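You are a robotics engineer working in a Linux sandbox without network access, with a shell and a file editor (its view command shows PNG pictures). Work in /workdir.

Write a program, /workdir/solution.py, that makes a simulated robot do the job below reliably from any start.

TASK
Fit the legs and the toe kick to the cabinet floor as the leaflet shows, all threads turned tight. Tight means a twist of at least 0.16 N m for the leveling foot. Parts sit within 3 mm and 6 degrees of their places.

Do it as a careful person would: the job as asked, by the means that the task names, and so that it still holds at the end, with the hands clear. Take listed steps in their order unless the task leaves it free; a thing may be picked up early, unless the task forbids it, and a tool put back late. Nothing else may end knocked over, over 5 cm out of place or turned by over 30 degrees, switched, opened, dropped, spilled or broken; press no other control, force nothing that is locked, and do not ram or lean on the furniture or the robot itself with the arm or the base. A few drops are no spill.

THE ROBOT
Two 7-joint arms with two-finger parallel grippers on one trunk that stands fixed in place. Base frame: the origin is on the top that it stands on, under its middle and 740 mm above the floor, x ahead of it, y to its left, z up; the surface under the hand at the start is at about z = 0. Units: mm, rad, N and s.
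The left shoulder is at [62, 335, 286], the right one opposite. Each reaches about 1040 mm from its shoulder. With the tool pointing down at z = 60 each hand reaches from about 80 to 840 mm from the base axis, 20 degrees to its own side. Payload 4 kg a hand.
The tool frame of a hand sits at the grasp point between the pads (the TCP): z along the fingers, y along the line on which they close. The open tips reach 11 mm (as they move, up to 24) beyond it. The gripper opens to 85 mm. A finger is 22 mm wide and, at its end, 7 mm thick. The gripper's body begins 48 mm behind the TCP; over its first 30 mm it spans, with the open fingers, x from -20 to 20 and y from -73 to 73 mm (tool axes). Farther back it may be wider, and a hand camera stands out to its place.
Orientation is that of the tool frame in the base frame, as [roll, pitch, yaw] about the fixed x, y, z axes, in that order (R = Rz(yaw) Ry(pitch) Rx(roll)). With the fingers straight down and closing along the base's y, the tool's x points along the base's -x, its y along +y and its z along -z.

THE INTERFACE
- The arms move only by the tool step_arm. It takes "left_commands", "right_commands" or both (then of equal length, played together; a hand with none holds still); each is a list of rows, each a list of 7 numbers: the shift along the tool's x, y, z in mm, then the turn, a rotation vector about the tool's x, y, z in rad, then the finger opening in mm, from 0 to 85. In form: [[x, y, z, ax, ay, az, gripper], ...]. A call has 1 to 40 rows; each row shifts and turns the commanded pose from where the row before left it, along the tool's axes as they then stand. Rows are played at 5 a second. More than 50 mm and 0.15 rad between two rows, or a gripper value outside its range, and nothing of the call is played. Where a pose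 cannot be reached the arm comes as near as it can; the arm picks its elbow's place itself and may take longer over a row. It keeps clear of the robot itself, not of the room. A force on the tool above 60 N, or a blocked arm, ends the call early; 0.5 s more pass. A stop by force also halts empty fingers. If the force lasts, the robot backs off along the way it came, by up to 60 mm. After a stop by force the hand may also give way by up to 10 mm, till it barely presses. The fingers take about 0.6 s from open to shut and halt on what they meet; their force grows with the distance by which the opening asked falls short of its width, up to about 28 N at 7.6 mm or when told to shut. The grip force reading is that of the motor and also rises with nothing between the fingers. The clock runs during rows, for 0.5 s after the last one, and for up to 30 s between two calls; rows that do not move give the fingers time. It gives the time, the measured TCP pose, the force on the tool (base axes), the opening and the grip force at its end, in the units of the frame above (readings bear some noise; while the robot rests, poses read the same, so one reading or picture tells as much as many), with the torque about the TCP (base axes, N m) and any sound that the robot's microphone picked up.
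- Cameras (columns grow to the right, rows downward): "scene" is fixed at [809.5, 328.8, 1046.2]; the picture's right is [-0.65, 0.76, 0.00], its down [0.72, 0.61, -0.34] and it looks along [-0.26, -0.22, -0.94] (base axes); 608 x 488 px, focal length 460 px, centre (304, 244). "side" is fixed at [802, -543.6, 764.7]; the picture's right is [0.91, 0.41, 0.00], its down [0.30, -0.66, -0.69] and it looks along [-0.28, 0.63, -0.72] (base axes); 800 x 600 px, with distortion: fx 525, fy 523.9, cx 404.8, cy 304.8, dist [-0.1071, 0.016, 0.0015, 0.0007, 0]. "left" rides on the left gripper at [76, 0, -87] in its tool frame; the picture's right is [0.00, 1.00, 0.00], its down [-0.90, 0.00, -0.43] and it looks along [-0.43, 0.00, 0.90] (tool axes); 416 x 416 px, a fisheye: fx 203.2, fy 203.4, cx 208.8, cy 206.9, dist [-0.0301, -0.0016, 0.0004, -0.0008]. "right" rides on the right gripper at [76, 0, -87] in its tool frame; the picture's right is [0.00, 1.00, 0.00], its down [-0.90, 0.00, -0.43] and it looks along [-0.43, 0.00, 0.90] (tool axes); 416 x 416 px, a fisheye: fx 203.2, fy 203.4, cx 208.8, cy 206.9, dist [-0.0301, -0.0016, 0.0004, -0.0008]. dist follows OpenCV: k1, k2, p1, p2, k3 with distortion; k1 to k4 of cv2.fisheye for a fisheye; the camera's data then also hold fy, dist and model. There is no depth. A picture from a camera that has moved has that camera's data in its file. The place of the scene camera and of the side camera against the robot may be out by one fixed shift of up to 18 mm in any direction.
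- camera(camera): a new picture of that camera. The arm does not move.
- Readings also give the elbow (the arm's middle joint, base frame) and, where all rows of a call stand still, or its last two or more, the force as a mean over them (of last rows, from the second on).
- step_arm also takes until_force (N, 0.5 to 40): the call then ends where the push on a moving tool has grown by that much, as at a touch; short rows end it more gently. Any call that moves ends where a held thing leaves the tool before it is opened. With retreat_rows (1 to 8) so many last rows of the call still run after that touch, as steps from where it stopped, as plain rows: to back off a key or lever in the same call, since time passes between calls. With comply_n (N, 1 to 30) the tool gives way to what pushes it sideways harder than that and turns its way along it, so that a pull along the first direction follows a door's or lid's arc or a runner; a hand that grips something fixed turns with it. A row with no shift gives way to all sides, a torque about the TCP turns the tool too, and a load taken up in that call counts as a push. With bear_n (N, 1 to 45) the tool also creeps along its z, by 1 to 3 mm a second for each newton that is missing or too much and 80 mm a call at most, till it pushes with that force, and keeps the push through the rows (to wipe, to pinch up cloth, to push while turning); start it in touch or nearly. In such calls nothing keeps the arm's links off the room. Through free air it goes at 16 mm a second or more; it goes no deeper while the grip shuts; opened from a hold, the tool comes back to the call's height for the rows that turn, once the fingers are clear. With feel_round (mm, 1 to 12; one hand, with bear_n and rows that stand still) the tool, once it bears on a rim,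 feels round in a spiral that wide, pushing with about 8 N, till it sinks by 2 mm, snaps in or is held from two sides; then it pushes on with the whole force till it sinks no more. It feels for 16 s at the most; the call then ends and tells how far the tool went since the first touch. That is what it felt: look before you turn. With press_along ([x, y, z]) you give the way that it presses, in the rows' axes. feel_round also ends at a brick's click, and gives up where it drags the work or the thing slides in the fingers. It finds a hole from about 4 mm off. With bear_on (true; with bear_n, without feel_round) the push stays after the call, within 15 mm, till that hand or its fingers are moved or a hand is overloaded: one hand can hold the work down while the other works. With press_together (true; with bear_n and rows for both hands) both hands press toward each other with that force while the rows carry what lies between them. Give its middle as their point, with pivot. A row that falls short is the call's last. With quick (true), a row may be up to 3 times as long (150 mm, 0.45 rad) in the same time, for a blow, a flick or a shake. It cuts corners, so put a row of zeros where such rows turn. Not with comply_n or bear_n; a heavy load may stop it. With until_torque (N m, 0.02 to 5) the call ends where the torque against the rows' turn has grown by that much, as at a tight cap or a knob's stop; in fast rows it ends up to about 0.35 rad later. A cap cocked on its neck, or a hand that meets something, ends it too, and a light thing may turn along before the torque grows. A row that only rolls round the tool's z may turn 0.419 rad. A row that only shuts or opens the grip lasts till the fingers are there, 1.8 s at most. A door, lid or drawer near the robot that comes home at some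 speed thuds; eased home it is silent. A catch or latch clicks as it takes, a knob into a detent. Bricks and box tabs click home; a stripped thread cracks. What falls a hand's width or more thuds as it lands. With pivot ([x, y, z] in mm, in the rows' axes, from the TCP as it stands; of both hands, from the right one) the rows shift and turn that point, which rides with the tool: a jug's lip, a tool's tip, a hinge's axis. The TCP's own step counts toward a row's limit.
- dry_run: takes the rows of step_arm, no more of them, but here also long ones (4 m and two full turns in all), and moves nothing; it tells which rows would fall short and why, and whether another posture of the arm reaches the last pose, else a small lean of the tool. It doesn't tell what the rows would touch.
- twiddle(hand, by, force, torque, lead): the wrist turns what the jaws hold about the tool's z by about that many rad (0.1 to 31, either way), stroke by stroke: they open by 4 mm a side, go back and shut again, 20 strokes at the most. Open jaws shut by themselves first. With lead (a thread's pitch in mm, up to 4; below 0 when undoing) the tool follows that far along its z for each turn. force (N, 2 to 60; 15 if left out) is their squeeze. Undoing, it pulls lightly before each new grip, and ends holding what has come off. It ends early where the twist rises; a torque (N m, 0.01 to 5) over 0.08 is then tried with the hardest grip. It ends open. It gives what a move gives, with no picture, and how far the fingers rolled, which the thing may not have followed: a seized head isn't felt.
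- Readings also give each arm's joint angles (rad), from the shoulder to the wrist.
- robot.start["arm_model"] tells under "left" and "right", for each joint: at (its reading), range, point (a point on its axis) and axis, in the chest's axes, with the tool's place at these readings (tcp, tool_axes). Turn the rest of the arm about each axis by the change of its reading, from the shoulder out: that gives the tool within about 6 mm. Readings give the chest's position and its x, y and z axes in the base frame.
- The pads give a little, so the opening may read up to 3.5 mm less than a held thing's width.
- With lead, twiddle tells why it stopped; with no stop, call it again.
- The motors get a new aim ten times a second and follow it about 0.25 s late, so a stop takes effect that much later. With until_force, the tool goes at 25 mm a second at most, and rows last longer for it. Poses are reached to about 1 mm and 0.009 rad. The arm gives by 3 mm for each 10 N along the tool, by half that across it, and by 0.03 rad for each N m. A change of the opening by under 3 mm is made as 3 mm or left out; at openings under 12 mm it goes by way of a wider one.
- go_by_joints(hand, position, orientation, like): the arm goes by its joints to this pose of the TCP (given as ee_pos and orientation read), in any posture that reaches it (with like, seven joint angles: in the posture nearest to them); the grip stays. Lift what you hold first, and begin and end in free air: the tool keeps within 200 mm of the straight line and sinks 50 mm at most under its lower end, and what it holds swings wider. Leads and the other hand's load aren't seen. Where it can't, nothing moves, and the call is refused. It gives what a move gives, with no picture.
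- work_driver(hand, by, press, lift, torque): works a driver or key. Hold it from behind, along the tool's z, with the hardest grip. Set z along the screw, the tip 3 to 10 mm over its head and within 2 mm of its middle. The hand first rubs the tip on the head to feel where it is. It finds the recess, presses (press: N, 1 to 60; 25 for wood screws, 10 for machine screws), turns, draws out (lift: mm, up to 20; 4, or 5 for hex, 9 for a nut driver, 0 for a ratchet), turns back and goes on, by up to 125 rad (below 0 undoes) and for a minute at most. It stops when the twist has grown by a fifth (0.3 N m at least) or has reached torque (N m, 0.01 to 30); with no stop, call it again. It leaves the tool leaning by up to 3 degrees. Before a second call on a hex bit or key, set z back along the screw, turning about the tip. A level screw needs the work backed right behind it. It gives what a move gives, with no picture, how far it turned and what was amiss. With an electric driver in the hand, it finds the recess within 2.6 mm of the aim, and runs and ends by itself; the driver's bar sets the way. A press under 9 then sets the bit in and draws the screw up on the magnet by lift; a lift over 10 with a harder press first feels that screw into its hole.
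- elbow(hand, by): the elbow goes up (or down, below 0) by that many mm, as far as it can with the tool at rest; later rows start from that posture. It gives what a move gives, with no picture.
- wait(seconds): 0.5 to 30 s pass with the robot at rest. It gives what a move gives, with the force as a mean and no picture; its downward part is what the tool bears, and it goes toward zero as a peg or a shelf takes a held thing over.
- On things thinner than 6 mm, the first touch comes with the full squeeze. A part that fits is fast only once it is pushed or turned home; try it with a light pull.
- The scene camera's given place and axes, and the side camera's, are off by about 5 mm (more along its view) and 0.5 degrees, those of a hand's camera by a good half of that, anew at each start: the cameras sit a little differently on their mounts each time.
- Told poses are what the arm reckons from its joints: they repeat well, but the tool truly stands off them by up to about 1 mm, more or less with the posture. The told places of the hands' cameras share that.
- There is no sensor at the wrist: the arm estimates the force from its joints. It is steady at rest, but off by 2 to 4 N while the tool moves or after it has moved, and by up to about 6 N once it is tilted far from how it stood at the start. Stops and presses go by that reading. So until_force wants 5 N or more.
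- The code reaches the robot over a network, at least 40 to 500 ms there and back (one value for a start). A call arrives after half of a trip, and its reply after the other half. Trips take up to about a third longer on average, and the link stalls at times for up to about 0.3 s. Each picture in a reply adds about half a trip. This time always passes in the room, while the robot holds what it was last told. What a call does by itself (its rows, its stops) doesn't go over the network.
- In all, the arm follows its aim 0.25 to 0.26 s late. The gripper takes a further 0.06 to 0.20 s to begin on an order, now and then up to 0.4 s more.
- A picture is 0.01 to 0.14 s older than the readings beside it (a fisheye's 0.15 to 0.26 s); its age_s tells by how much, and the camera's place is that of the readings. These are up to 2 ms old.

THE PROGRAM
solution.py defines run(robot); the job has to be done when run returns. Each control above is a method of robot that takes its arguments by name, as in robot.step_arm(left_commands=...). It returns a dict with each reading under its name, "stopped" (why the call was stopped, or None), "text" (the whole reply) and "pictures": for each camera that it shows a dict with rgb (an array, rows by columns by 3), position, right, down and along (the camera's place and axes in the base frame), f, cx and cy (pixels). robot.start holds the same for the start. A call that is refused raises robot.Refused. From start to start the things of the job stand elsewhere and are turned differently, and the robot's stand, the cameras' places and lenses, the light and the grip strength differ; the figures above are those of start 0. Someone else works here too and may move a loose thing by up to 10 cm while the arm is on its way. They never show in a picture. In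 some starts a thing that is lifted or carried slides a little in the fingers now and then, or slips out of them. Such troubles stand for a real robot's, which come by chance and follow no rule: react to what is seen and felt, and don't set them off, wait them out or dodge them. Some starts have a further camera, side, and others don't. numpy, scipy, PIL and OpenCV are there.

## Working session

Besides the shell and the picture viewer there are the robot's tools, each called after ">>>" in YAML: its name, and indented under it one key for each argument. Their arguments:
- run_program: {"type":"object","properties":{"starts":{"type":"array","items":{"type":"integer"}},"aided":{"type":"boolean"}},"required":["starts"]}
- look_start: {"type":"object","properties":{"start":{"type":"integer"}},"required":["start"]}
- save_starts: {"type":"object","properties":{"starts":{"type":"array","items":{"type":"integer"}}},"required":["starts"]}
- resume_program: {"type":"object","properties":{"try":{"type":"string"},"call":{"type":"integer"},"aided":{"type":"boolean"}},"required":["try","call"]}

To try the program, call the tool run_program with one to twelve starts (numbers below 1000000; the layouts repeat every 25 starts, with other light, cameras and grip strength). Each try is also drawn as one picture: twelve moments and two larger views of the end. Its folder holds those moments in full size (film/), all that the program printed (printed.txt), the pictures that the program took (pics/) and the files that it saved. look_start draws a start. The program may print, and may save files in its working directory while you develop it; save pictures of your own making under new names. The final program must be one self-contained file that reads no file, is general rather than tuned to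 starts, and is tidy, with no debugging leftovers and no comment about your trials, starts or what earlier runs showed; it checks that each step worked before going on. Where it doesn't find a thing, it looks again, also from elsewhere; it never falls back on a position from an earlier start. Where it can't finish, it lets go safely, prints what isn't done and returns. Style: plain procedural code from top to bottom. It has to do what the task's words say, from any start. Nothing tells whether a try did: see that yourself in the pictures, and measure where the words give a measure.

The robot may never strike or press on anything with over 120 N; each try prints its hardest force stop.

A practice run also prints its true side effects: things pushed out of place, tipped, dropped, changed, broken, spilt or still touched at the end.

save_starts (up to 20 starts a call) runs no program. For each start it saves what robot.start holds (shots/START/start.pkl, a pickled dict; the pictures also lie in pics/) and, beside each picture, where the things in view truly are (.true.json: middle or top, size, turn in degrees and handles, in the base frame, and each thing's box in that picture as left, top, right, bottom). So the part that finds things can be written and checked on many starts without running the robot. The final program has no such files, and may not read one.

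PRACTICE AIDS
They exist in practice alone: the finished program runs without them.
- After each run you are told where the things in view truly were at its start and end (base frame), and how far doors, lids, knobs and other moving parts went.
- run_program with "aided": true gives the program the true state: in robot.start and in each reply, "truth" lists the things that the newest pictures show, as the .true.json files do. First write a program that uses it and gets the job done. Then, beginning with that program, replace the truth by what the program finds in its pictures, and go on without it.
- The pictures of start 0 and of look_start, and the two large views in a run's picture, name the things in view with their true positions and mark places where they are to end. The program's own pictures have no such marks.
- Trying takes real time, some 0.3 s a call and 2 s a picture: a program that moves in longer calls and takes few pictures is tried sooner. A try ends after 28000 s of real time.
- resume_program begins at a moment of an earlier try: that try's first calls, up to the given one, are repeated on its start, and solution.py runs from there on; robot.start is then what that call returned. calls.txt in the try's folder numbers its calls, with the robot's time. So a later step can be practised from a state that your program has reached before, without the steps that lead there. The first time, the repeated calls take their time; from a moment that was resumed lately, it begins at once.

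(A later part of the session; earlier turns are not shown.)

```bash
cd /workdir; cat src/a_geometry.py src/b_things.py
```

```text
"""Fits the legs and the toe kick to a cabinet floor.

Order of the leaflet: four leg tubes into the sockets, two rings over the tubes of the toe kick
side, four leveling feet screwed tight, the toe kick board hooked into the rings.

Every thing is a model made of convex solids. The hand cameras find the models in their pictures;
the same models tell which grips are free. Lengths are in mm, and a pose is a 4 x 4 matrix.
"""
import functools
import itertools

import cv2
import numpy as np
from numpy.linalg import inv as inverse
from scipy import ndimage
from scipy.spatial.transform import Rotation

X, Y, Z = np.eye(3)
HANDS = ("left", "right")


# ---------------------------------------------------------------- poses

def frame(place=(0, 0, 0), turn=(0, 0, 0)):
    """The pose with this place and this rotation vector."""
    pose = np.eye(4)
    pose[:3, :3] = cv2.Rodrigues(np.array(turn, float))[0]
    pose[:3, 3] = place
    return pose


def turned(axis, degrees):
    return frame(turn=np.asarray(axis) * np.radians(degrees))


def apply(pose, points):
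    return np.asarray(points, float) @ pose[:3, :3].T + pose[:3, 3]


def unit(vectors):
    return vectors / (np.linalg.norm(vectors, axis=-1, keepdims=True) + 1e-12)


def rotation_vector(matrix):
    return Rotation.from_matrix(matrix[:3, :3]).as_rotvec()


def swing(start, end):
    """The rotation vector of the shortest turn from one direction to another."""
    axis = np.cross(start, end)
    if np.linalg.norm(axis) < 1e-9:
        axis = np.cross(start, X if abs(start[0]) < 0.9 else Y) * 1e-9
    return axis / np.linalg.norm(axis) * np.arctan2(np.linalg.norm(axis), start @ end)


def yaw_of(pose):
    return np.degrees(np.arctan2(pose[1, 0] - pose[0, 1], pose[0, 0] + pose[1, 1]))


def tilt_of(pose):
    return np.degrees(np.arccos(np.clip(pose[2, 2], -1, 1)))


# ---------------------------------------------------------------- models

def rectangle(x0, x1, y0, y1):
    return np.array([[x0, y0], [x1, y0], [x1, y1], [x0, y1]], float)


def circle(radius, corners=24):
    angles = np.arange(corners) * 2 * np.pi / corners
    return radius * np.stack([np.cos(angles), np.sin(angles)], 1)


def edge_samples(starts, ends, first, second, spacing):
    """Rows of: point, direction of its edge, and the two vectors that belong to that edge."""
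    rows = []
    for a, b, u, v in zip(starts, ends, first, second):
        count = int(np.linalg.norm(b - a) / spacing + 0.987)
        points = a + (np.arange(count)[:, None] + 0.5) / max(count, 1) * (b - a)
        rows.append(np.hstack([points, np.tile(np.r_[unit(b - a), u, v], (count, 1))]))
    return np.vstack(rows).reshape(-1, 4, 3)


def prism(outline, z0, z1, pose=np.eye(4), spacing=2.5):
    """A convex solid: an anticlockwise outline drawn up from z0 to z1, then put at the pose."""
    count = len(outline)
    low, high = (apply(pose, np.c_[outline, np.full(count, z)]) for z in (z0, z1))
    up = np.tile(pose[:3, 2], (count, 1))
    sides = unit(np.cross(np.roll(low, -1, 0) - low, up))
    normals = np.vstack([sides, up[0], -up[0]])
    edges = edge_samples(np.vstack([low, high, low]),
                         np.vstack([np.roll(low, -1, 0), np.roll(high, -1, 0), high]),
                         np.vstack([sides, sides, sides]),
                         np.vstack([-up, up, np.roll(sides, 1, 0)]), spacing)
    corners = np.vstack([low, high])
    radius = np.linalg.norm(corners - corners.mean(0), axis=1).max()
    return {"normals": normals, "offsets": (corners @ normals.T).max(0), "edges": edges,
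            "hull": np.vstack([corners, edges[::4, 0]]) if radius > 50 else corners,
            "middle": corners.mean(0), "radius": radius}


def opening_rim(outline, z, pose=np.eye(4), spacing=2.0):
    """The rim of a dark opening in a face that looks along the pose's z."""
    points = apply(pose, np.c_[outline, np.full(len(outline), z)])
    ends = np.roll(points, -1, 0)
    up = np.tile(pose[:3, 2], (len(points), 1))
    return edge_samples(points, ends, up, unit(np.cross(ends - points, up)), spacing)


def model(solids, rims=(), contrast="light", dark=True):
    """Solids, rims of openings in them, the map that outlines them, and whether they are dark in it."""
    hull = np.vstack([solid["hull"] for solid in solids])
    ends = np.cumsum([len(solid["hull"]) for solid in solids])
    middle = (hull.min(0) + hull.max(0)) / 2
    return {"solids": list(solids), "edges": np.vstack([solid["edges"] for solid in solids]),
            "rims": np.vstack(list(rims) + [np.zeros((0, 4, 3))]), "contrast": contrast, "dark": dark,
            "hull": hull, "spans": list(zip(np.r_[0, ends[:-1]], ends)), "middle": middle,
            "radius": np.linalg.norm(hull - middle, axis=1).max()}


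def distance_to(shape, pose, points):
    """How far each point lies outside the shape (at least); below zero inside it."""
    local = apply(inverse(pose), points)
    return np.min([(local @ solid["normals"].T - solid["offsets"]).max(-1)
                   for solid in shape["solids"]], axis=0)


def entry_of_rays(shape, pose, origin, ends):
    """The share of the way from origin to each end at which the ray meets the shape, or inf."""
    back = inverse(pose)
    origin = apply(back, origin)
    rays = apply(back, ends) - origin
    squares = (rays * rays).sum(1)
    entry = np.full(len(rays), np.inf)
    for solid in shape["solids"]:
        towards = solid["middle"] - origin
        near = np.nonzero(towards @ towards - np.maximum(rays @ towards, 0) ** 2 / squares
                          < solid["radius"] ** 2)[0]
        if len(near):
            rates = rays[near] @ solid["normals"].T + 1e-12
            shares = (solid["offsets"] - solid["normals"] @ origin) / rates
            first = np.where(rates < 0, shares, 0).max(1).clip(0)
            last = np.where(rates > 0, shares, np.inf).min(1)
            entry[near] = np.minimum(entry[near], np.where(first < last, first, np.inf))
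    return entry


# ---------------------------------------------------------------- the things of the job

SOCKETS = [(72, 105), (72, -105), (-72, 105), (-72, -105)]      # the first two: toe kick side
PANEL_TOP, SOCKET_TOP, TUBE_LENGTH, FOOT_LENGTH, BOARD_HEIGHT = 18, 40, 90, 42, 85
THREAD, TONGUE = 12, 14.5           # how far a foot screws in, and a tongue goes into its slot
SLOT = (29.7, 0, 20)                # the mouth of a ring's slot


def socket_solids(x, y):
    at = frame((x, y, 0))
    solids = [prism(rectangle(-22, 35.6 if x > 0 else 22, -22, 22), PANEL_TOP, SOCKET_TOP, at),
              prism(rectangle(-12, 12, -36, 36), PANEL_TOP, 21, at)]
    if x > 0:
        solids += [prism(rectangle(24, 35.6, side - 2.6, side + 2.6), 30, 46, at)
                   for side in (-19.4, 19.4)]
    return solids


def lobes():
    """Six pointed bars whose ends are the twelve lobes of a foot's head."""
    half = np.array([[21.8, -5.5], [24.3, -1], [24.3, 1], [21.8, 5.5]])
    return [prism(np.vstack([half, -half]), 28.5, 41.3, turned(Z, angle)) for angle in range(0, 180, 30)]


def hook_solids(y):
    """Plate, bridge and tongue."""
    return [prism(rectangle(-7.6, -6, y - 13.5, y + 13.5), 42, 66.5, spacing=1.5),
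            prism(rectangle(-15.5, -6, y - 9.2, y + 9.2), 43, 51.4, spacing=1.5),
            prism(rectangle(-15.5, -11.9, y - 9.2, y + 9.2), 27.5, 51.4, spacing=1.5)]


SLAB = prism(rectangle(-6, 6, -150, 150), 0, BOARD_HEIGHT, spacing=4)
SHAPES = {
    "tube": model([prism(rectangle(-10.8, 10.8, -10.8, 10.8), 0, 22, spacing=1.2),
                   prism(circle(15.9), 22, TUBE_LENGTH)], [opening_rim(circle(10.3), TUBE_LENGTH)]),
    "ring": model([prism(circle(20.5), 0, 20), prism(rectangle(17.5, 35.4, -15.1, 15.1), 0, 20)],
                  [opening_rim(rectangle(27, 32.4, -10.7, 10.7), 20), opening_rim(circle(16.6), 20)],
                  contrast="woody"),
    "foot": model([prism(circle(9.4, 16), 0, 29), prism(circle(19.5, 12), 29, FOOT_LENGTH)] + lobes()),
    "slab": model([SLAB]),
    "hooks": model(hook_solids(105) + hook_solids(-105), contrast="bright"),
    "board": model([SLAB] + hook_solids(105) + hook_solids(-105), contrast="blue", dark=False),
    "sockets": model(sum((socket_solids(x, y) for x, y in SOCKETS), [])),
    "floor": model([prism(rectangle(-130, 130, -150, 150), 0, PANEL_TOP, spacing=8)]
                   + sum((socket_solids(x, y) for x, y in SOCKETS), [])),
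    "rack": model([prism(rectangle(-150, 150, -130, 130), 0, 34, spacing=8),
                   prism(rectangle(-124, -96, -66, 46), 34, 52, spacing=200)], dark=False),
    "stand": model([prism(rectangle(-95, 95, -100, 100), 0, 20, spacing=8)], dark=False),
    "leaflet": model([prism(np.array([[-96, 0], [97, 0], [-96, 266]]), -210, 210, turned(X, 90), 12)],
                     dark=False),
    "arm base": model([prism(circle(52, 12), 0, 340, spacing=100)]),
}
FLAT_TOPS = {"floor": PANEL_TOP, "rack": 34, "stand": 20}
TALL_THINGS = ("board", "leaflet", "arm base")
# How a part can rest: its tilt, how deep it stands in a hole, and the odds of that.
RESTS = {"tube": [(0, 0, 1), (0, 16, 1), (90, 0, 1), (180, 0, 0.8)], "ring": [(0, 0, 1), (90, 0, 0.8)],
         "foot": [(0, 0, 1), (0, 28, 1), (61, 0, 1), (90, 0, 1), (180, 0, 0.9)],
         "board": [(0, 0, 1), (90, 0, 0.9), (-80, 0, 0.9)]}
# The places on a part that a look at it is aimed at.
MARKS = {"tube": [(0, 0, 45)], "ring": [(20, 0, 20)], "foot": [(0, 0, 30)],
         "board": [(-16, 105, 52), (-16, -105, 52)]}
LIKE_TURNS = {"tube": (0, 22, 45, 67), "foot": (0, 10, 20), "ring": (0,)}
DARK_PARTS = {"tube": "tube", "ring": "ring", "foot": "foot", "floor": "sockets", "board": "hooks"}


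# ---------------------------------------------------------------- the gripper

def finger_tip(opening):
    """How far the finger tips reach beyond the TCP."""
    return np.sqrt(57.5 ** 2 - (opening / 2 - 5.7) ** 2) - 33.2


@functools.lru_cache(maxsize=None)
def gripper_shape(opening):
    """The gripper with its wrist and camera in the tool frame, at an opening in whole mm."""
    tip, pad = finger_tip(opening), opening / 2
    joint = np.array([pad + 7.5, tip - 44.3])
    closing = np.arcsin(36.8 / 57.5) - np.arcsin((pad - 5.7) / 57.5)
    crank = np.array([30.6, -84]) + 31.8 * np.array([np.cos(closing - 0.13), np.sin(closing - 0.13)])
    pins = np.array([joint, joint + (18.2, -6.8), crank, (30.6, -84), (13, -77.5)])
    links = (pins[:, None] + circle(7, 8)).reshape(-1, 2)
    finger = np.array([[pad, tip], [pad + 7.5, tip], [pad + 14, tip - 38], [pad, tip - 42]])
    across = np.array([[0, 0, 1, 0], [1, 0, 0, 0], [0, 1, 0, 0], [0, 0, 0, 1]], float)
    solids = []
    for side in (1, -1):
        for outline, half in ((finger, 11), (links, 20)):
            hull = cv2.convexHull((outline * (side, 1)).astype(np.float32))[:, 0].astype(float)
            solids.append(prism(hull, -half, half, across, 6))
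    solids.append(prism(circle(1, 12) * (38, 44), -140, -63, spacing=12))
    seen = model(solids)
    solids.append(prism(rectangle(40, 100, -24, 24), -122, -72, spacing=8))
    solids.append(prism(circle(50, 12), -350, -125, spacing=30))
    solids.append(prism(rectangle(20, 80, -8, 8), -122, -72, spacing=15))
    return {"seen": seen, "whole": model(solids), "points": model(solids)["edges"][:, 0]}


SHAPES["gripper"] = gripper_shape(85)["whole"]
```

```bash
cd /workdir; cat src/f_plans.py
```

```text
# ---------------------------------------------------------------- planning

APPROACH = 60           # the straight last stretch to a grip, and the first one away from it
ABOVE_ALL = 150         # no part of the job stands as high as this
LEANS = (0, 10, 20, 30, 45, 60, 75, 90, 105, 120, 135)
# Ways to grip: the point between the pads, the width there, the camera's headings round the part,
# and how far the finger tips may reach past that point (the farther, the firmer).
HOLDS = {"tube": [((0, 0, 74), 32, range(0, 360, 15), (17, 12, 7))],
         "foot": [((0, 0, 35), 47.5, range(15, 360, 30), (9, 4.5, 2)),
                  ((0, 0, 13), 19, range(15, 360, 30), (9, 5))],
         "ring": [((0, 0, 10), 41, (0, 180), (7, 4)), ((7.5, 0, 10), 56, (90, 270), (6.5, 4))],
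         "board": [((0, 0, 67), 12, (90, 270), (19,))]}
# How far above its seat a part first meets what takes it.
TRAVEL_IN = {"tube": 22, "ring": 68, "foot": 16, "board": 100}


def shifted(poses, shift):
    poses = np.array(poses)
    poses[..., :3, 3] += shift
    return poses


def backed(poses, distance):
    """Tool poses drawn back along the fingers."""
    return shifted(poses, -distance * poses[..., :3, 2])


def obstacles(job, hand, *left_out):
    other = HANDS[1 - HANDS.index(hand)]
    return ([thing for thing in job["things"] if not any(thing is out for out in left_out)]
            + [{"kind": "gripper", "pose": tool_pose(job, other)}])


def room(tool, opening, things, load=None):
    """How near the gripper, and the part that it holds, come to the table or a thing; 30 at most."""
    points = gripper_shape(int(opening))["points"]
    if load is not None:
        points = np.vstack([points, apply(load["held"], SHAPES[load["kind"]]["edges"][::3, 0])])
    points = apply(tool, points)
    least = min(30, points[:, 2].min())
    for thing in things:
        shape = SHAPES[thing["kind"]]
        near = np.linalg.norm(points - apply(thing["pose"], shape["middle"]), axis=1) < shape["radius"] + 30
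        if near.any():
            least = min(least, distance_to(shape, thing["pose"], points[near]).min())
    return least


def raised(arm, pose, height):
    """The pose lifted towards a height, as far as the arm gets with ease."""
    poses = np.array([shifted(pose, Z * up) for up in np.linspace(0, max(0, height - pose[2, 3]), 8)])
    return poses[max([0, *np.nonzero(np.isfinite(strain(arm, poses)))[0]])]


def routes(job, hand, goal, opening, load=None):
    """Free ways to a goal: the poses between which the arm goes by its joints, high enough for it."""
    arm, start, things = job["arms"][hand], tool_pose(job, hand), obstacles(job, hand, load)
    hangs = 30 if load is None else SHAPES[load["kind"]]["radius"] * (2 if load["kind"] != "board" else 0.6)
    heights = [ABOVE_ALL + hangs + extra for extra in (0, 40, -30, 90)]
    if np.linalg.norm((goal - start)[:2, 3]) < 130:
        heights = [0, max(start[2, 3], goal[2, 3]) + 30] + heights
    hub = pointing_down((480, SIDE[hand] * 250, 240))
    for between, height in itertools.product(([], [hub]), heights):
        corners = [raised(arm, pose, height) for pose in [start, *between, goal]]
        joints = posture(arm, np.array(corners))
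        joints[0] += joints_of(job, hand) - posture(arm, start)
        swept = (forward(arm, angles) for first, last in zip(joints, joints[1:])
                 for angles in np.linspace(first, last, int(np.abs(last - first).max() / 0.07) + 2))
        if (all(room(pose, opening, things, load) > 15 for pose in swept)
                and all(room(pose, opening, things, load) > min(5, room(end, opening, things, load) - 1)
                        for end, corner in ((start, corners[0]), (goal, corners[-1]))
                        for pose in line(end, corner, 20))):
            yield corners


def viewpoints(job, hand, place, taken, part=None):
    """Tool poses from which the camera sees a place, best first, and not as the taken views do."""
    arm, things, start = job["arms"][hand], obstacles(job, hand), tool_pose(job, hand)
    options = list(itertools.product(range(0, 360, 20), (-30, -15, 0, 15, 30, 45), (115, 170)))
    poses = np.array([pointing_down(place, heading, lean) @ frame((0, 0, -distance))
                      for heading, lean, distance in options])
    eyes = poses[:, :3, :3] @ np.array([76, 0, -87]) + poses[:, :3, 3]
    costs = (strain(arm, poses) + [abs(lean + 10) / 40 + distance / 150 for _, lean, distance in options]
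             + np.linalg.norm(poses[:, :3, :3] - start[:3, :3], axis=(1, 2)) / 4)
    for view in taken:
        costs += np.clip(unit(eyes - place) @ unit(view["camera"][:3, 3] - place) - 0.8, 0, 1) * 20
    screens = [(SHAPES[thing["kind"]], thing["pose"]) for thing in things
               if thing is not part or thing["kind"] == "board"]
    for index in np.argsort(costs)[:np.isfinite(costs).sum()]:
        if room(poses[index], 85, things) > 20 and all(
                entry_of_rays(shape, pose, eyes[index], place[None])[0] > 0.95 for shape, pose in screens):
            yield poses[index]


@functools.lru_cache(maxsize=None)
def grips_of(kind):
    """All grips on a kind of part: the tool in the part's frame, the width, and a cost."""
    grips = []
    for rank, (point, width, headings, depths) in enumerate(HOLDS[kind]):
        for heading, depth, lean in itertools.product(headings, depths, {*LEANS, *(-a for a in LEANS)}):
            end_on = max(0, 1 - abs(lean - 25) / 22) if kind == "tube" else 0
            grips.append((pointing_down(point, heading, lean) @ frame((0, 0, depth - finger_tip(width))),
                          width, 0.6 * (1 - depth / depths[0]) + 1.5 * end_on + rank))
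    return [np.array(column) for column in zip(*grips)]


def hover_over(tools, kind):
    """From where the camera sees both the held part and the place that takes it."""
    return shifted(tools, Z * (TRAVEL_IN[kind] + 35) - 30 * unit(tools[..., :3, 0] * (1, 1, 0)))


def lean_cost(tools, most):
    leans = np.degrees(np.arccos(np.clip(-tools[..., 2, 2], -1, 1)))
    return np.where(leans < most, leans / 45 + (leans / 45) ** 2, np.inf)


def free_opening(tools, width, part, things):
    """The widest fitting opening with which the fingers can come to a grip and leave it, or None."""
    for opening in (width + 24, width + 12):
        if (room(tools, width, things) > 1.4 and all(
                room(backed(tools, back), opening, things) > 1.4 + back / 15
                and room(backed(tools, back), opening, [part]) > 1 for back in (0, 15, 35, APPROACH))):
            return opening
    return None


def plans(job, part, goals, hands=HANDS):
    """Ways to bring a part to one of the goals, best first. A goal is a pose and its cost."""
    kind, options = part["kind"], []
    grips, widths, grip_costs = grips_of(kind)
    ends, end_costs = np.array([pose for pose, _ in goals]), np.array([cost for _, cost in goals])
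    for hand in hands:
        arm, takes = job["arms"][hand], part["pose"] @ grips
        costs = (grip_costs + lean_cost(takes, 62) + max(0, -SIDE[hand] * part["pose"][1, 3]) / 80
                 + np.max([strain(arm, poses) for poses in (
                     takes, backed(takes, APPROACH), shifted(takes, Z * 80))], axis=0))
        good = np.nonzero(np.isfinite(costs))[0]
        puts = ends[None] @ grips[good][:, None]
        totals = (costs[good][:, None] + end_costs + 1.5 * lean_cost(puts, 52)
                  + np.max([strain(arm, poses) for poses in (
                      puts, backed(puts, APPROACH), hover_over(puts, kind))], axis=0))
        options += [(totals[row, end], hand, good[row], end) for row, end in np.argwhere(np.isfinite(totals))]
    openings = {}
    for cost, hand, grip, end in sorted(options):
        things, take, put = obstacles(job, hand, part), part["pose"] @ grips[grip], ends[end] @ grips[grip]
        if grip not in openings:
            openings[grip] = free_opening(take, widths[grip], part, things)
            if any(room(shifted(take, Z * up), widths[grip], things) < 1.4 for up in (25, 50, 80)):
                openings[grip] = None
        release = openings[grip] and free_opening(put, widths[grip], dict(part, pose=ends[end]), things)
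        if release and all(room(shifted(put, Z * up), widths[grip], things) > 2.5 for up in (20, 45, 70)):
            yield {"hand": hand, "grip": grips[grip], "width": widths[grip], "opening": openings[grip],
                   "release": release, "goal": ends[end], "cost": cost}


def seat_of(job, kind, socket):
    """Where a part belongs. A foot's seat is where it stands in the bore, before it is turned."""
    floor = job["floor"]["pose"]
    if kind == "board":
        return floor @ frame((115.3, 0, PANEL_TOP))
    return floor @ frame((*SOCKETS[socket], {"tube": PANEL_TOP, "ring": SOCKET_TOP, "foot": 92}[kind]))


def seat_goals(job, kind, socket):
    turns = {"tube": range(0, 360, 90), "foot": range(0, 360, 15)}.get(kind, [0])
    return [(seat_of(job, kind, socket) @ turned(Z, angle), 0) for angle in turns]


def rest_goals(job, part):
    """Poses on the panel's free middle from which a part is easier to take than it is now."""
    kind, goals = part["kind"], []
    for x, heading, (tilt, sunk, _) in itertools.product((0, -70, 70), range(0, 360, 30), RESTS[kind]):
        pose = resting(kind, apply(job["floor"]["pose"], (x, 0, 0)), PANEL_TOP, heading, tilt)
        if not sunk and 0 <= tilt < 180 and all(
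                distance_to(SHAPES[thing["kind"]], thing["pose"], apply(pose, SHAPES[kind]["hull"])).min() > 8
                for thing in job["things"] if thing is not part and thing is not job["floor"]):
            goals.append((pose, tilt / 15 + abs(x) / 200))
    return goals
```

```bash
cd /workdir; cat src/h_job.py
```

```text
# ---------------------------------------------------------------- handling the parts

def settle(job, hand, goal):
    """A straight move that is corrected till the tool stands where it should."""
    for _ in range(3):
        stop = move(job, hand, goal, step=15)
        if stop or np.linalg.norm((tool_pose(job, hand) - goal)[:3, 3]) < 0.5:
            return stop
    return None


def holds(job, plan):
    return abs(job["last"][plan["hand"] + "_grip_width"] - plan["width"] + 0.5) < 4


def pose_in_hand(job, hand, part):
    part["pose"] = tool_pose(job, hand) @ part["held"]
    return part["pose"]


def let_go(job, hand, opening):
    set_fingers(job, hand, opening)
    return move(job, hand, backed(tool_pose(job, hand), APPROACH), step=15)


def take(job, part, plan):
    """Grips a part and lifts it. False if the hand does not hold it afterwards."""
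    hand, kind = plan["hand"], part["kind"]
    if travel(job, hand, backed(part["pose"] @ plan["grip"], APPROACH), plan["opening"]):
        return False
    slack = (1.5, 1.5, 0.3, 0.05, 0.05, 0.3) if kind == "board" else (1.5, 1.5, 0.3, 0.5, 0.5, 2)
    pose, matched = fit(kind, part["pose"], [look(job, hand)], slack, others(job, part))
    if matched < 0.35:
        return False
    tool = pose @ plan["grip"]
    if move(job, hand, backed(tool, 35), step=15) or move(job, hand, tool, step=4, until_force=12):
        move(job, hand, backed(tool, APPROACH), step=15)
        return False
    if np.linalg.norm((tool_pose(job, hand) - tool)[:3, 3]) > 1:
        move(job, hand, tool)
    miss = (inverse(tool) @ tool_pose(job, hand))[:3, 3]
    part["held"] = frame(-miss * (1, 0, 1)) @ inverse(plan["grip"])      # the pads centre it
    set_fingers(job, hand, 0)
    if not holds(job, plan):
        let_go(job, hand, plan["opening"])
        return False
    move(job, hand, shifted(tool, Z * 80), step=12)
    pose_in_hand(job, hand, part)
    return holds(job, plan)


def measure_in_hand(job, hand, part, view):
    """Updates how the part sits between the fingers; it may have slid down in them."""
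    between_pads, expected = view["tool"] @ frame((0, 0, 10)), pose_in_hand(job, hand, part)
    close, wide = ((1.5, 0.7, 1.5, 0.7, 1.5, 3), (4, 4, 3, 2.5, 2.5)), ((5, 0.7, 8, 0.7, 10, 5), (14, 8, 5, 3, 2.5))
    tries = []
    for drop, (slack, reaches) in ((0, close), (0, wide), (5, close), (10, close), (12, wide)):
        pose, matched = refine(part["kind"], shifted(expected, -Z * drop), [view], others(job, part),
                               slack, between_pads, reaches)
        tries.append((matched + 0.06 * (not tries), pose))
        if matched > 0.78:
            break
    matched, pose = max(tries, key=lambda tried: tried[0])
    if matched > 0.45:
        part["held"] = inverse(view["tool"]) @ pose
    return pose_in_hand(job, hand, part)


def fitted(job, kind, socket):
    return next((part for part in job["things"] if part["kind"] == kind and part.get("socket") == socket), None)


def sight_target(job, part, plan, goal):
    """Carries the part over its goal (floor's frame) and measures both. False if that fails."""
    hand = plan["hand"]
    for _ in range(2):
        hover = hover_over(job["floor"]["pose"] @ goal @ inverse(part["held"]), part["kind"])
        stop = travel(job, hand, hover, load=part)
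        pose_in_hand(job, hand, part)
        if stop or not holds(job, plan):
            return None
        view = look(job, hand)
        if part["kind"] != "board":
            measure_in_hand(job, hand, part, view)
        if check_floor(job, [view]):
            return view
        find_floor(job, tour(job, hand, SURVEY[4:9], load=part) or [view])
    return None


def lower(job, hand, part, pose, step, force):
    """Lowers the held part towards a pose, till it touches. Returns how far short of it it stays."""
    move(job, hand, pose @ inverse(part["held"]), step=step, until_force=force)
    return pose_in_hand(job, hand, part)[2, 3] - pose[2, 3]


def feel_in(job, hand, width):
    tool = tool_pose(job, hand)
    return play(job, hand, [tool] * 10, bear_n=10, feel_round=width, press_along=(-tool[2, :3]).tolist())


def push_in(job, hand, part, mouth, seat):
    """Leads the held part into the mouth of its place and on. Returns how far over its seat it ends."""
    if settle(job, hand, shifted(mouth, Z * 5) @ inverse(part["held"])):
        return np.inf
    if lower(job, hand, part, shifted(mouth, -Z * 9), 2, 6) > 3.5:
        feel_in(job, hand, 3)
    if pose_in_hand(job, hand, part)[2, 3] < mouth[2, 3] - 2.5:
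        felt = (part["pose"] - mouth)[:3, 3] * (0.5, 0.5, 0)
        for _ in range(3):
            if part["pose"][2, 3] > seat[2, 3] + 12:
                lower(job, hand, part, shifted(seat, felt + Z * 9), 4, 9)
            if lower(job, hand, part, shifted(seat, felt - Z * 2), 2, 8) < 4 or part["kind"] == "foot":
                break
    return part["pose"][2, 3] - seat[2, 3]


def insert(job, part, plan, socket):
    """Fits the held tube, ring or foot and lets go. If it fails, the hand may still hold the part."""
    hand, kind = plan["hand"], part["kind"]
    goal = inverse(job["floor"]["pose"]) @ plan["goal"]
    for twist in (0, 0, 3, -3):
        view = sight_target(job, part, plan, goal)
        if view is None:
            return False
        seat = job["floor"]["pose"] @ goal
        if kind != "ring":
            period = 90 if kind == "tube" else 1
            seat = seat @ turned(Z, period * round(yaw_of(inverse(seat) @ part["pose"]) / period))
        seat = seat @ turned(Z, twist)
        mouth = shifted(seat, Z * TRAVEL_IN[kind])
        if kind != "tube":
            tube = fitted(job, "tube", socket)
            tube["pose"], matched = fit("tube", tube["pose"], [view], (0.5, 0.5, 0.3, 1.5, 1.5, 0.01),
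                                        others(job, tube), frame(apply(tube["pose"], (0, 0, 11))),
                                        (7, 5, 3, 2.5, 2.5))
            if matched < 0.4 and not tube.get("rechecked"):
                tube["doubted"] = True
                return False
            mouth[:2, 3] = apply(tube["pose"], (0, 0, TUBE_LENGTH))[:2]
            seat[:2, 3] = apply(tube["pose"], (0, 0, seat[2, 3] - PANEL_TOP))[:2]
        height = push_in(job, hand, part, mouth, seat)
        if not holds(job, plan):
            return False
        if height < (3 if kind == "tube" else TRAVEL_IN[kind] - 7):     # a pull would draw the tube out
            part["pose"], part["socket"] = seat, socket
            let_go(job, hand, plan["release"])
            return True
        move(job, hand, shifted(tool_pose(job, hand), Z * (mouth[2, 3] + 25 - part["pose"][2, 3])), step=6)
    return False


def confirm(job, hand, part, views=()):
    """Whether a fitted part is seen in its seat; looks from elsewhere in doubt."""
    kind, views = part["kind"], list(views)
    for count in (1, 2, 3):
        if len(views) < count:
            views = look_at(job, hand, apply(part["pose"], MARKS[kind][count % len(MARKS[kind])]), views, part)
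        if len(views) < len(MARKS[kind]):
            continue
        check_floor(job, views)
        pose, matched = fit(kind, part["pose"], views,
                            (1.5, 1.5, 3, 1.5, 1.5, 4), others(job, part), reaches=(7, 5, 3, 2.5, 2.5))
        if matched > 0.4:
            part["pose"] = pose
            seat = shifted(seat_of(job, kind, part["socket"]), -Z * THREAD * part.get("tight", 0))
            if np.linalg.norm((pose - seat)[:3, 3]) < 3 and tilt_of(pose) < (1.5 if kind == "board" else 5):
                return True
    return False


def set_down(job, part, plan, goal):
    """Lowers the held part onto what is under the goal, or under the hand if it cannot get there."""
    hand = plan["hand"]
    above = shifted(goal, Z * 70) @ inverse(part["held"])
    if travel(job, hand, above, load=part) or move(job, hand, shifted(above, -Z * 40), step=15):
        goal = shifted(pose_in_hand(job, hand, part), -Z * part["pose"][2, 3])
    if holds(job, plan):
        lower(job, hand, part, shifted(goal, -Z * 4), 3, 7)
    let_go(job, hand, plan["release"])


def lay_down(job, part, plan):
    """Sets the held part down on the panel."""
    goal = inverse(job["floor"]["pose"]) @ plan["goal"]
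    if sight_target(job, part, plan, goal):
        set_down(job, part, plan, job["floor"]["pose"] @ goal)


def tighten(job, foot):
    """Screws a foot that stands in its bore in, and notes whether it ends tight and at its depth."""
    tools = np.array([pointing_down(foot["pose"][:3, 3] + (0, 0, 46), heading) for heading in range(0, 360, 15)])
    costs = {hand: strain(job["arms"][hand], backed(tools, APPROACH))
             + np.abs(posture(job["arms"][hand], tools)[:, 6]) / 10 for hand in HANDS}
    hand = min(HANDS, key=lambda hand: costs[hand].min() - 0.3 * (hand == foot["seen by"]))
    work_with(job, hand)
    tool = tools[costs[hand].argmin()]
    if travel(job, hand, backed(tool, APPROACH), 70):
        return
    view = look(job, hand)
    check_floor(job, [view])
    foot["pose"], matched = refine("foot", foot["pose"], [view], others(job, foot), (3, 3, 1, 1, 1, 12))
    if matched < 0.4:
        foot["doubted"] = True
        return
    tool[:3, 3] = apply(foot["pose"], (0, 0, 35)) + (0, 0, 11)
    if move(job, hand, backed(tool, 25), step=15) or move(job, hand, tool, step=4, until_force=12):
        move(job, hand, backed(tool, APPROACH), step=15)
        return
    settle(job, hand, tool)
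    for _ in range(3):
        job["last"] = job["robot"].twiddle(hand=hand, by=25, force=20, torque=0.25, lead=4)
        tight = "rose to the torque" in job["last"]["text"]
        if tight or job["last"]["stopped"]:
            break
    foot["pose"] = shifted(foot["pose"], Z * (tool_pose(job, hand) - tool)[2, 3])
    let_go(job, hand, 70)
    foot["tight"] = tight
    foot["tight"] = tight and confirm(job, hand, foot, [look(job, hand)])


def slots_of(job):
    return np.array([apply(fitted(job, "ring", socket)["pose"], SLOT) for socket in (0, 1)])


def stand_board(job, board, plan):
    """Stands the held board on the panel before the rings, which levels it, and measures it there
    against the ring that the camera sees. Returns that ring's socket, or None."""
    hand, front = plan["hand"], seat_of(job, "board", 0) @ frame((12, 0, 0))
    for height in (pose_in_hand(job, hand, board)[2, 3] - PANEL_TOP, 30):
        if move(job, hand, shifted(front, Z * height) @ inverse(board["held"]), step=12):
            return None
    if lower(job, hand, board, shifted(front, -Z * 12), 2, 6) > 35 or not holds(job, plan):
        return None
    view = look(job, hand)
    level = frame((*board["pose"][:2, 3], PANEL_TOP)) @ turned(Z, yaw_of(board["pose"]))
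    level = fit("board", level, [view], (0.7, 0.01, 0.5, 0.05, 0.1, 0.3), others(job, board),
                level @ frame((0, 0, 70)))[0]
    tries = [fit("hooks", level @ frame((0, along, 0)), [view], (0.01, 3, 0.01, 0.01, 0.01, 0.01),
                 others(job, board) + [{"kind": "slab", "pose": level}], level)
             for along in (0, -5, 5, -10, 10)]
    board["pose"] = tries[np.argmax([matched for _, matched in tries] + 0.1 * np.eye(len(tries))[0])][0]
    board["held"] = inverse(view["tool"]) @ board["pose"]
    socket = np.linalg.norm(slots_of(job) - view["camera"][:3, 3], axis=1).argmin()
    ring = fitted(job, "ring", socket)
    pose, matched = fit("ring", ring["pose"], [view], (1, 1, 0.1, 0.1, 0.1, 1), others(job, ring))
    if matched > 0.3:
        shift_floor(job, shifted(job["floor"]["pose"], apply(pose, SLOT) - slots_of(job)[socket]))
    return socket


def hang_board(job, board, plan):
    """Hooks the held board into the rings and lets go. If it fails, the hand may still hold it."""
    hand = plan["hand"]
    if sight_target(job, board, plan, inverse(job["floor"]["pose"]) @ plan["goal"]) is None:
        return False
    for twist in (0, 0.3, -0.3, 0.6, -0.6, 0):
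        socket = stand_board(job, board, plan)
        if socket is None:
            break
        slots = slots_of(job)
        along = slots[0] - slots[1]
        heading = np.degrees(np.arctan2(-along[0], along[1]))
        tongue = (-13.7, np.linalg.norm(along) / 2 * (1 - 2 * socket), 0)
        seat = frame((*slots[socket, :2], PANEL_TOP)) @ turned(Z, heading + twist) @ frame(np.negative(tongue))
        move(job, hand, shifted(tool_pose(job, hand), Z * (TONGUE + 7)), step=8)
        drawn_out = seat @ frame((1.5, 0, 0))       # so that the hooks' plates pass the lugs
        if push_in(job, hand, board, shifted(seat @ frame((0.2, 0, 0)), Z * TONGUE), drawn_out) < 3:
            move(job, hand, shifted(tool_pose(job, hand), (seat - board["pose"])[:3, 3] * (1, 1, 0)))
            board["pose"], board["socket"] = seat, 0
            let_go(job, hand, plan["release"])
            return True
        move(job, hand, shifted(seat, Z * 32) @ inverse(board["held"]), step=5)
    if holds(job, plan):
        move(job, hand, seat_of(job, "board", 0) @ frame((12, 0, 32)) @ inverse(board["held"]), step=12)
        move(job, hand, shifted(tool_pose(job, hand), Z * 110), step=15)
    return False


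# ---------------------------------------------------------------- the job

def choose(job, kind, socket):
    """The loose part that is best taken next, its plan, and whether that plan ends in the seat."""
    parts = [part for part in job["things"] if part["kind"] == kind and "socket" not in part]
    for direct in (True, False):
        options = []
        for part in parts:
            goals = seat_goals(job, kind, socket) if direct else rest_goals(job, part)
            failures = part.get("failures", 0)
            ways = list(itertools.islice(plans(job, part, goals), 1 + 6 * (failures // 2))) if goals else []
            if ways:
                options.append((ways[-1]["cost"] + failures - 0.7 * ("seen by" in part), part, ways[-1]))
        if options:
            return (*min(options, key=lambda option: option[0])[1:], direct)
    return None, None, False


def fit_part(job, kind, socket):
    """One attempt at bringing a part of this kind to its seat."""
    for _ in range(5):
        if kind in missing_kinds(job):
            survey(job)
        part, plan, direct = choose(job, kind, socket)
        if part is None:
            return survey(job)
        if part.get("seen by") == plan["hand"]:
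            break
        inspect(job, plan["hand"], part)
    else:
        return None
    hand = plan["hand"]
    work_with(job, hand)
    if kind == "board":
        for ring in (fitted(job, "ring", socket) for socket in (0, 1)):
            confirm(job, hand, ring)
    origin = part["pose"]
    if take(job, part, plan):
        if not direct:
            lay_down(job, part, plan)
        elif hang_board(job, part, plan) if kind == "board" else insert(job, part, plan, socket):
            if confirm(job, hand, part, [look(job, hand)]):
                return None
            del part["socket"]
        if job["opening"][hand] == 0 and holds(job, plan):
            set_down(job, part, plan, origin)
    part["failures"] = part.get("failures", 0) + 1
    return inspect(job, hand, part)


def recheck(job):
    """Looks again at the fitted parts that are in doubt. What is not in its seat is searched for."""
    for part in [part for part in job["things"] if part.pop("doubted", False)]:
        hand = job.get("board hand") or ("left" if part["pose"][1, 3] > 0 else "right")
        work_with(job, hand)
        part["rechecked"] = confirm(job, hand, part)
        if not part["rechecked"] and "tight" not in part:
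            del part["socket"]
            inspect(job, hand, part)


def open_steps(job):
    """What is still to do, in the leaflet's order; the socket farthest from the parts comes first."""
    steps = []
    for kind, count in NEEDED.items():
        loose = [middle_of(part) for part in job["things"] if part["kind"] == kind and "socket" not in part]
        source = np.mean(loose, axis=0) if loose else np.zeros(3)
        if kind == "foot":
            steps += [("tighten", part["socket"]) for part in job["things"]
                      if part["kind"] == "foot" and "socket" in part and not part.get("tight")]
        steps += sorted([(kind, socket) for socket in range(count) if not fitted(job, kind, socket)],
                        key=lambda step: -np.linalg.norm(seat_of(job, *step)[:3, 3] - source))
    return steps


def prepare(robot):
    """The job's state after the first survey."""
    floor = {"kind": "floor", "pose": frame((0, 0, -1000))}
    job = {"robot": robot, "last": robot.start, "opening": {hand: 85.0 for hand in HANDS},
           "arms": {hand: arm_of(robot.start, hand) for hand in HANDS}, "floor": floor,
           "mounts": {hand: np.eye(4) for hand in HANDS}, "wood": {}, "calibrated": False}
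    job["things"] = [floor] + [{"kind": "arm base", "pose": frame(arm["shoulder"] * (1, 1, 0))}
                               for arm in job["arms"].values()]
    for hand in HANDS:
        park(job, hand)
    for _ in range(3):
        if not job["calibrated"]:
            survey(job)
    return job


def run(robot):
    job, attempts = prepare(robot), {}
    while job["calibrated"] and open_steps(job):
        step = kind, socket = open_steps(job)[0]
        attempts[step] = attempts.get(step, 0) + 1
        if attempts[step] > (1 if kind == "board" else 3):
            break
        if kind == "tighten":
            tighten(job, fitted(job, "foot", socket))
        else:
            fit_part(job, kind, socket)
        recheck(job)
    for hand in HANDS:
        park(job, hand)
    for kind, socket in open_steps(job):
        print("Not done:", kind, socket)
```

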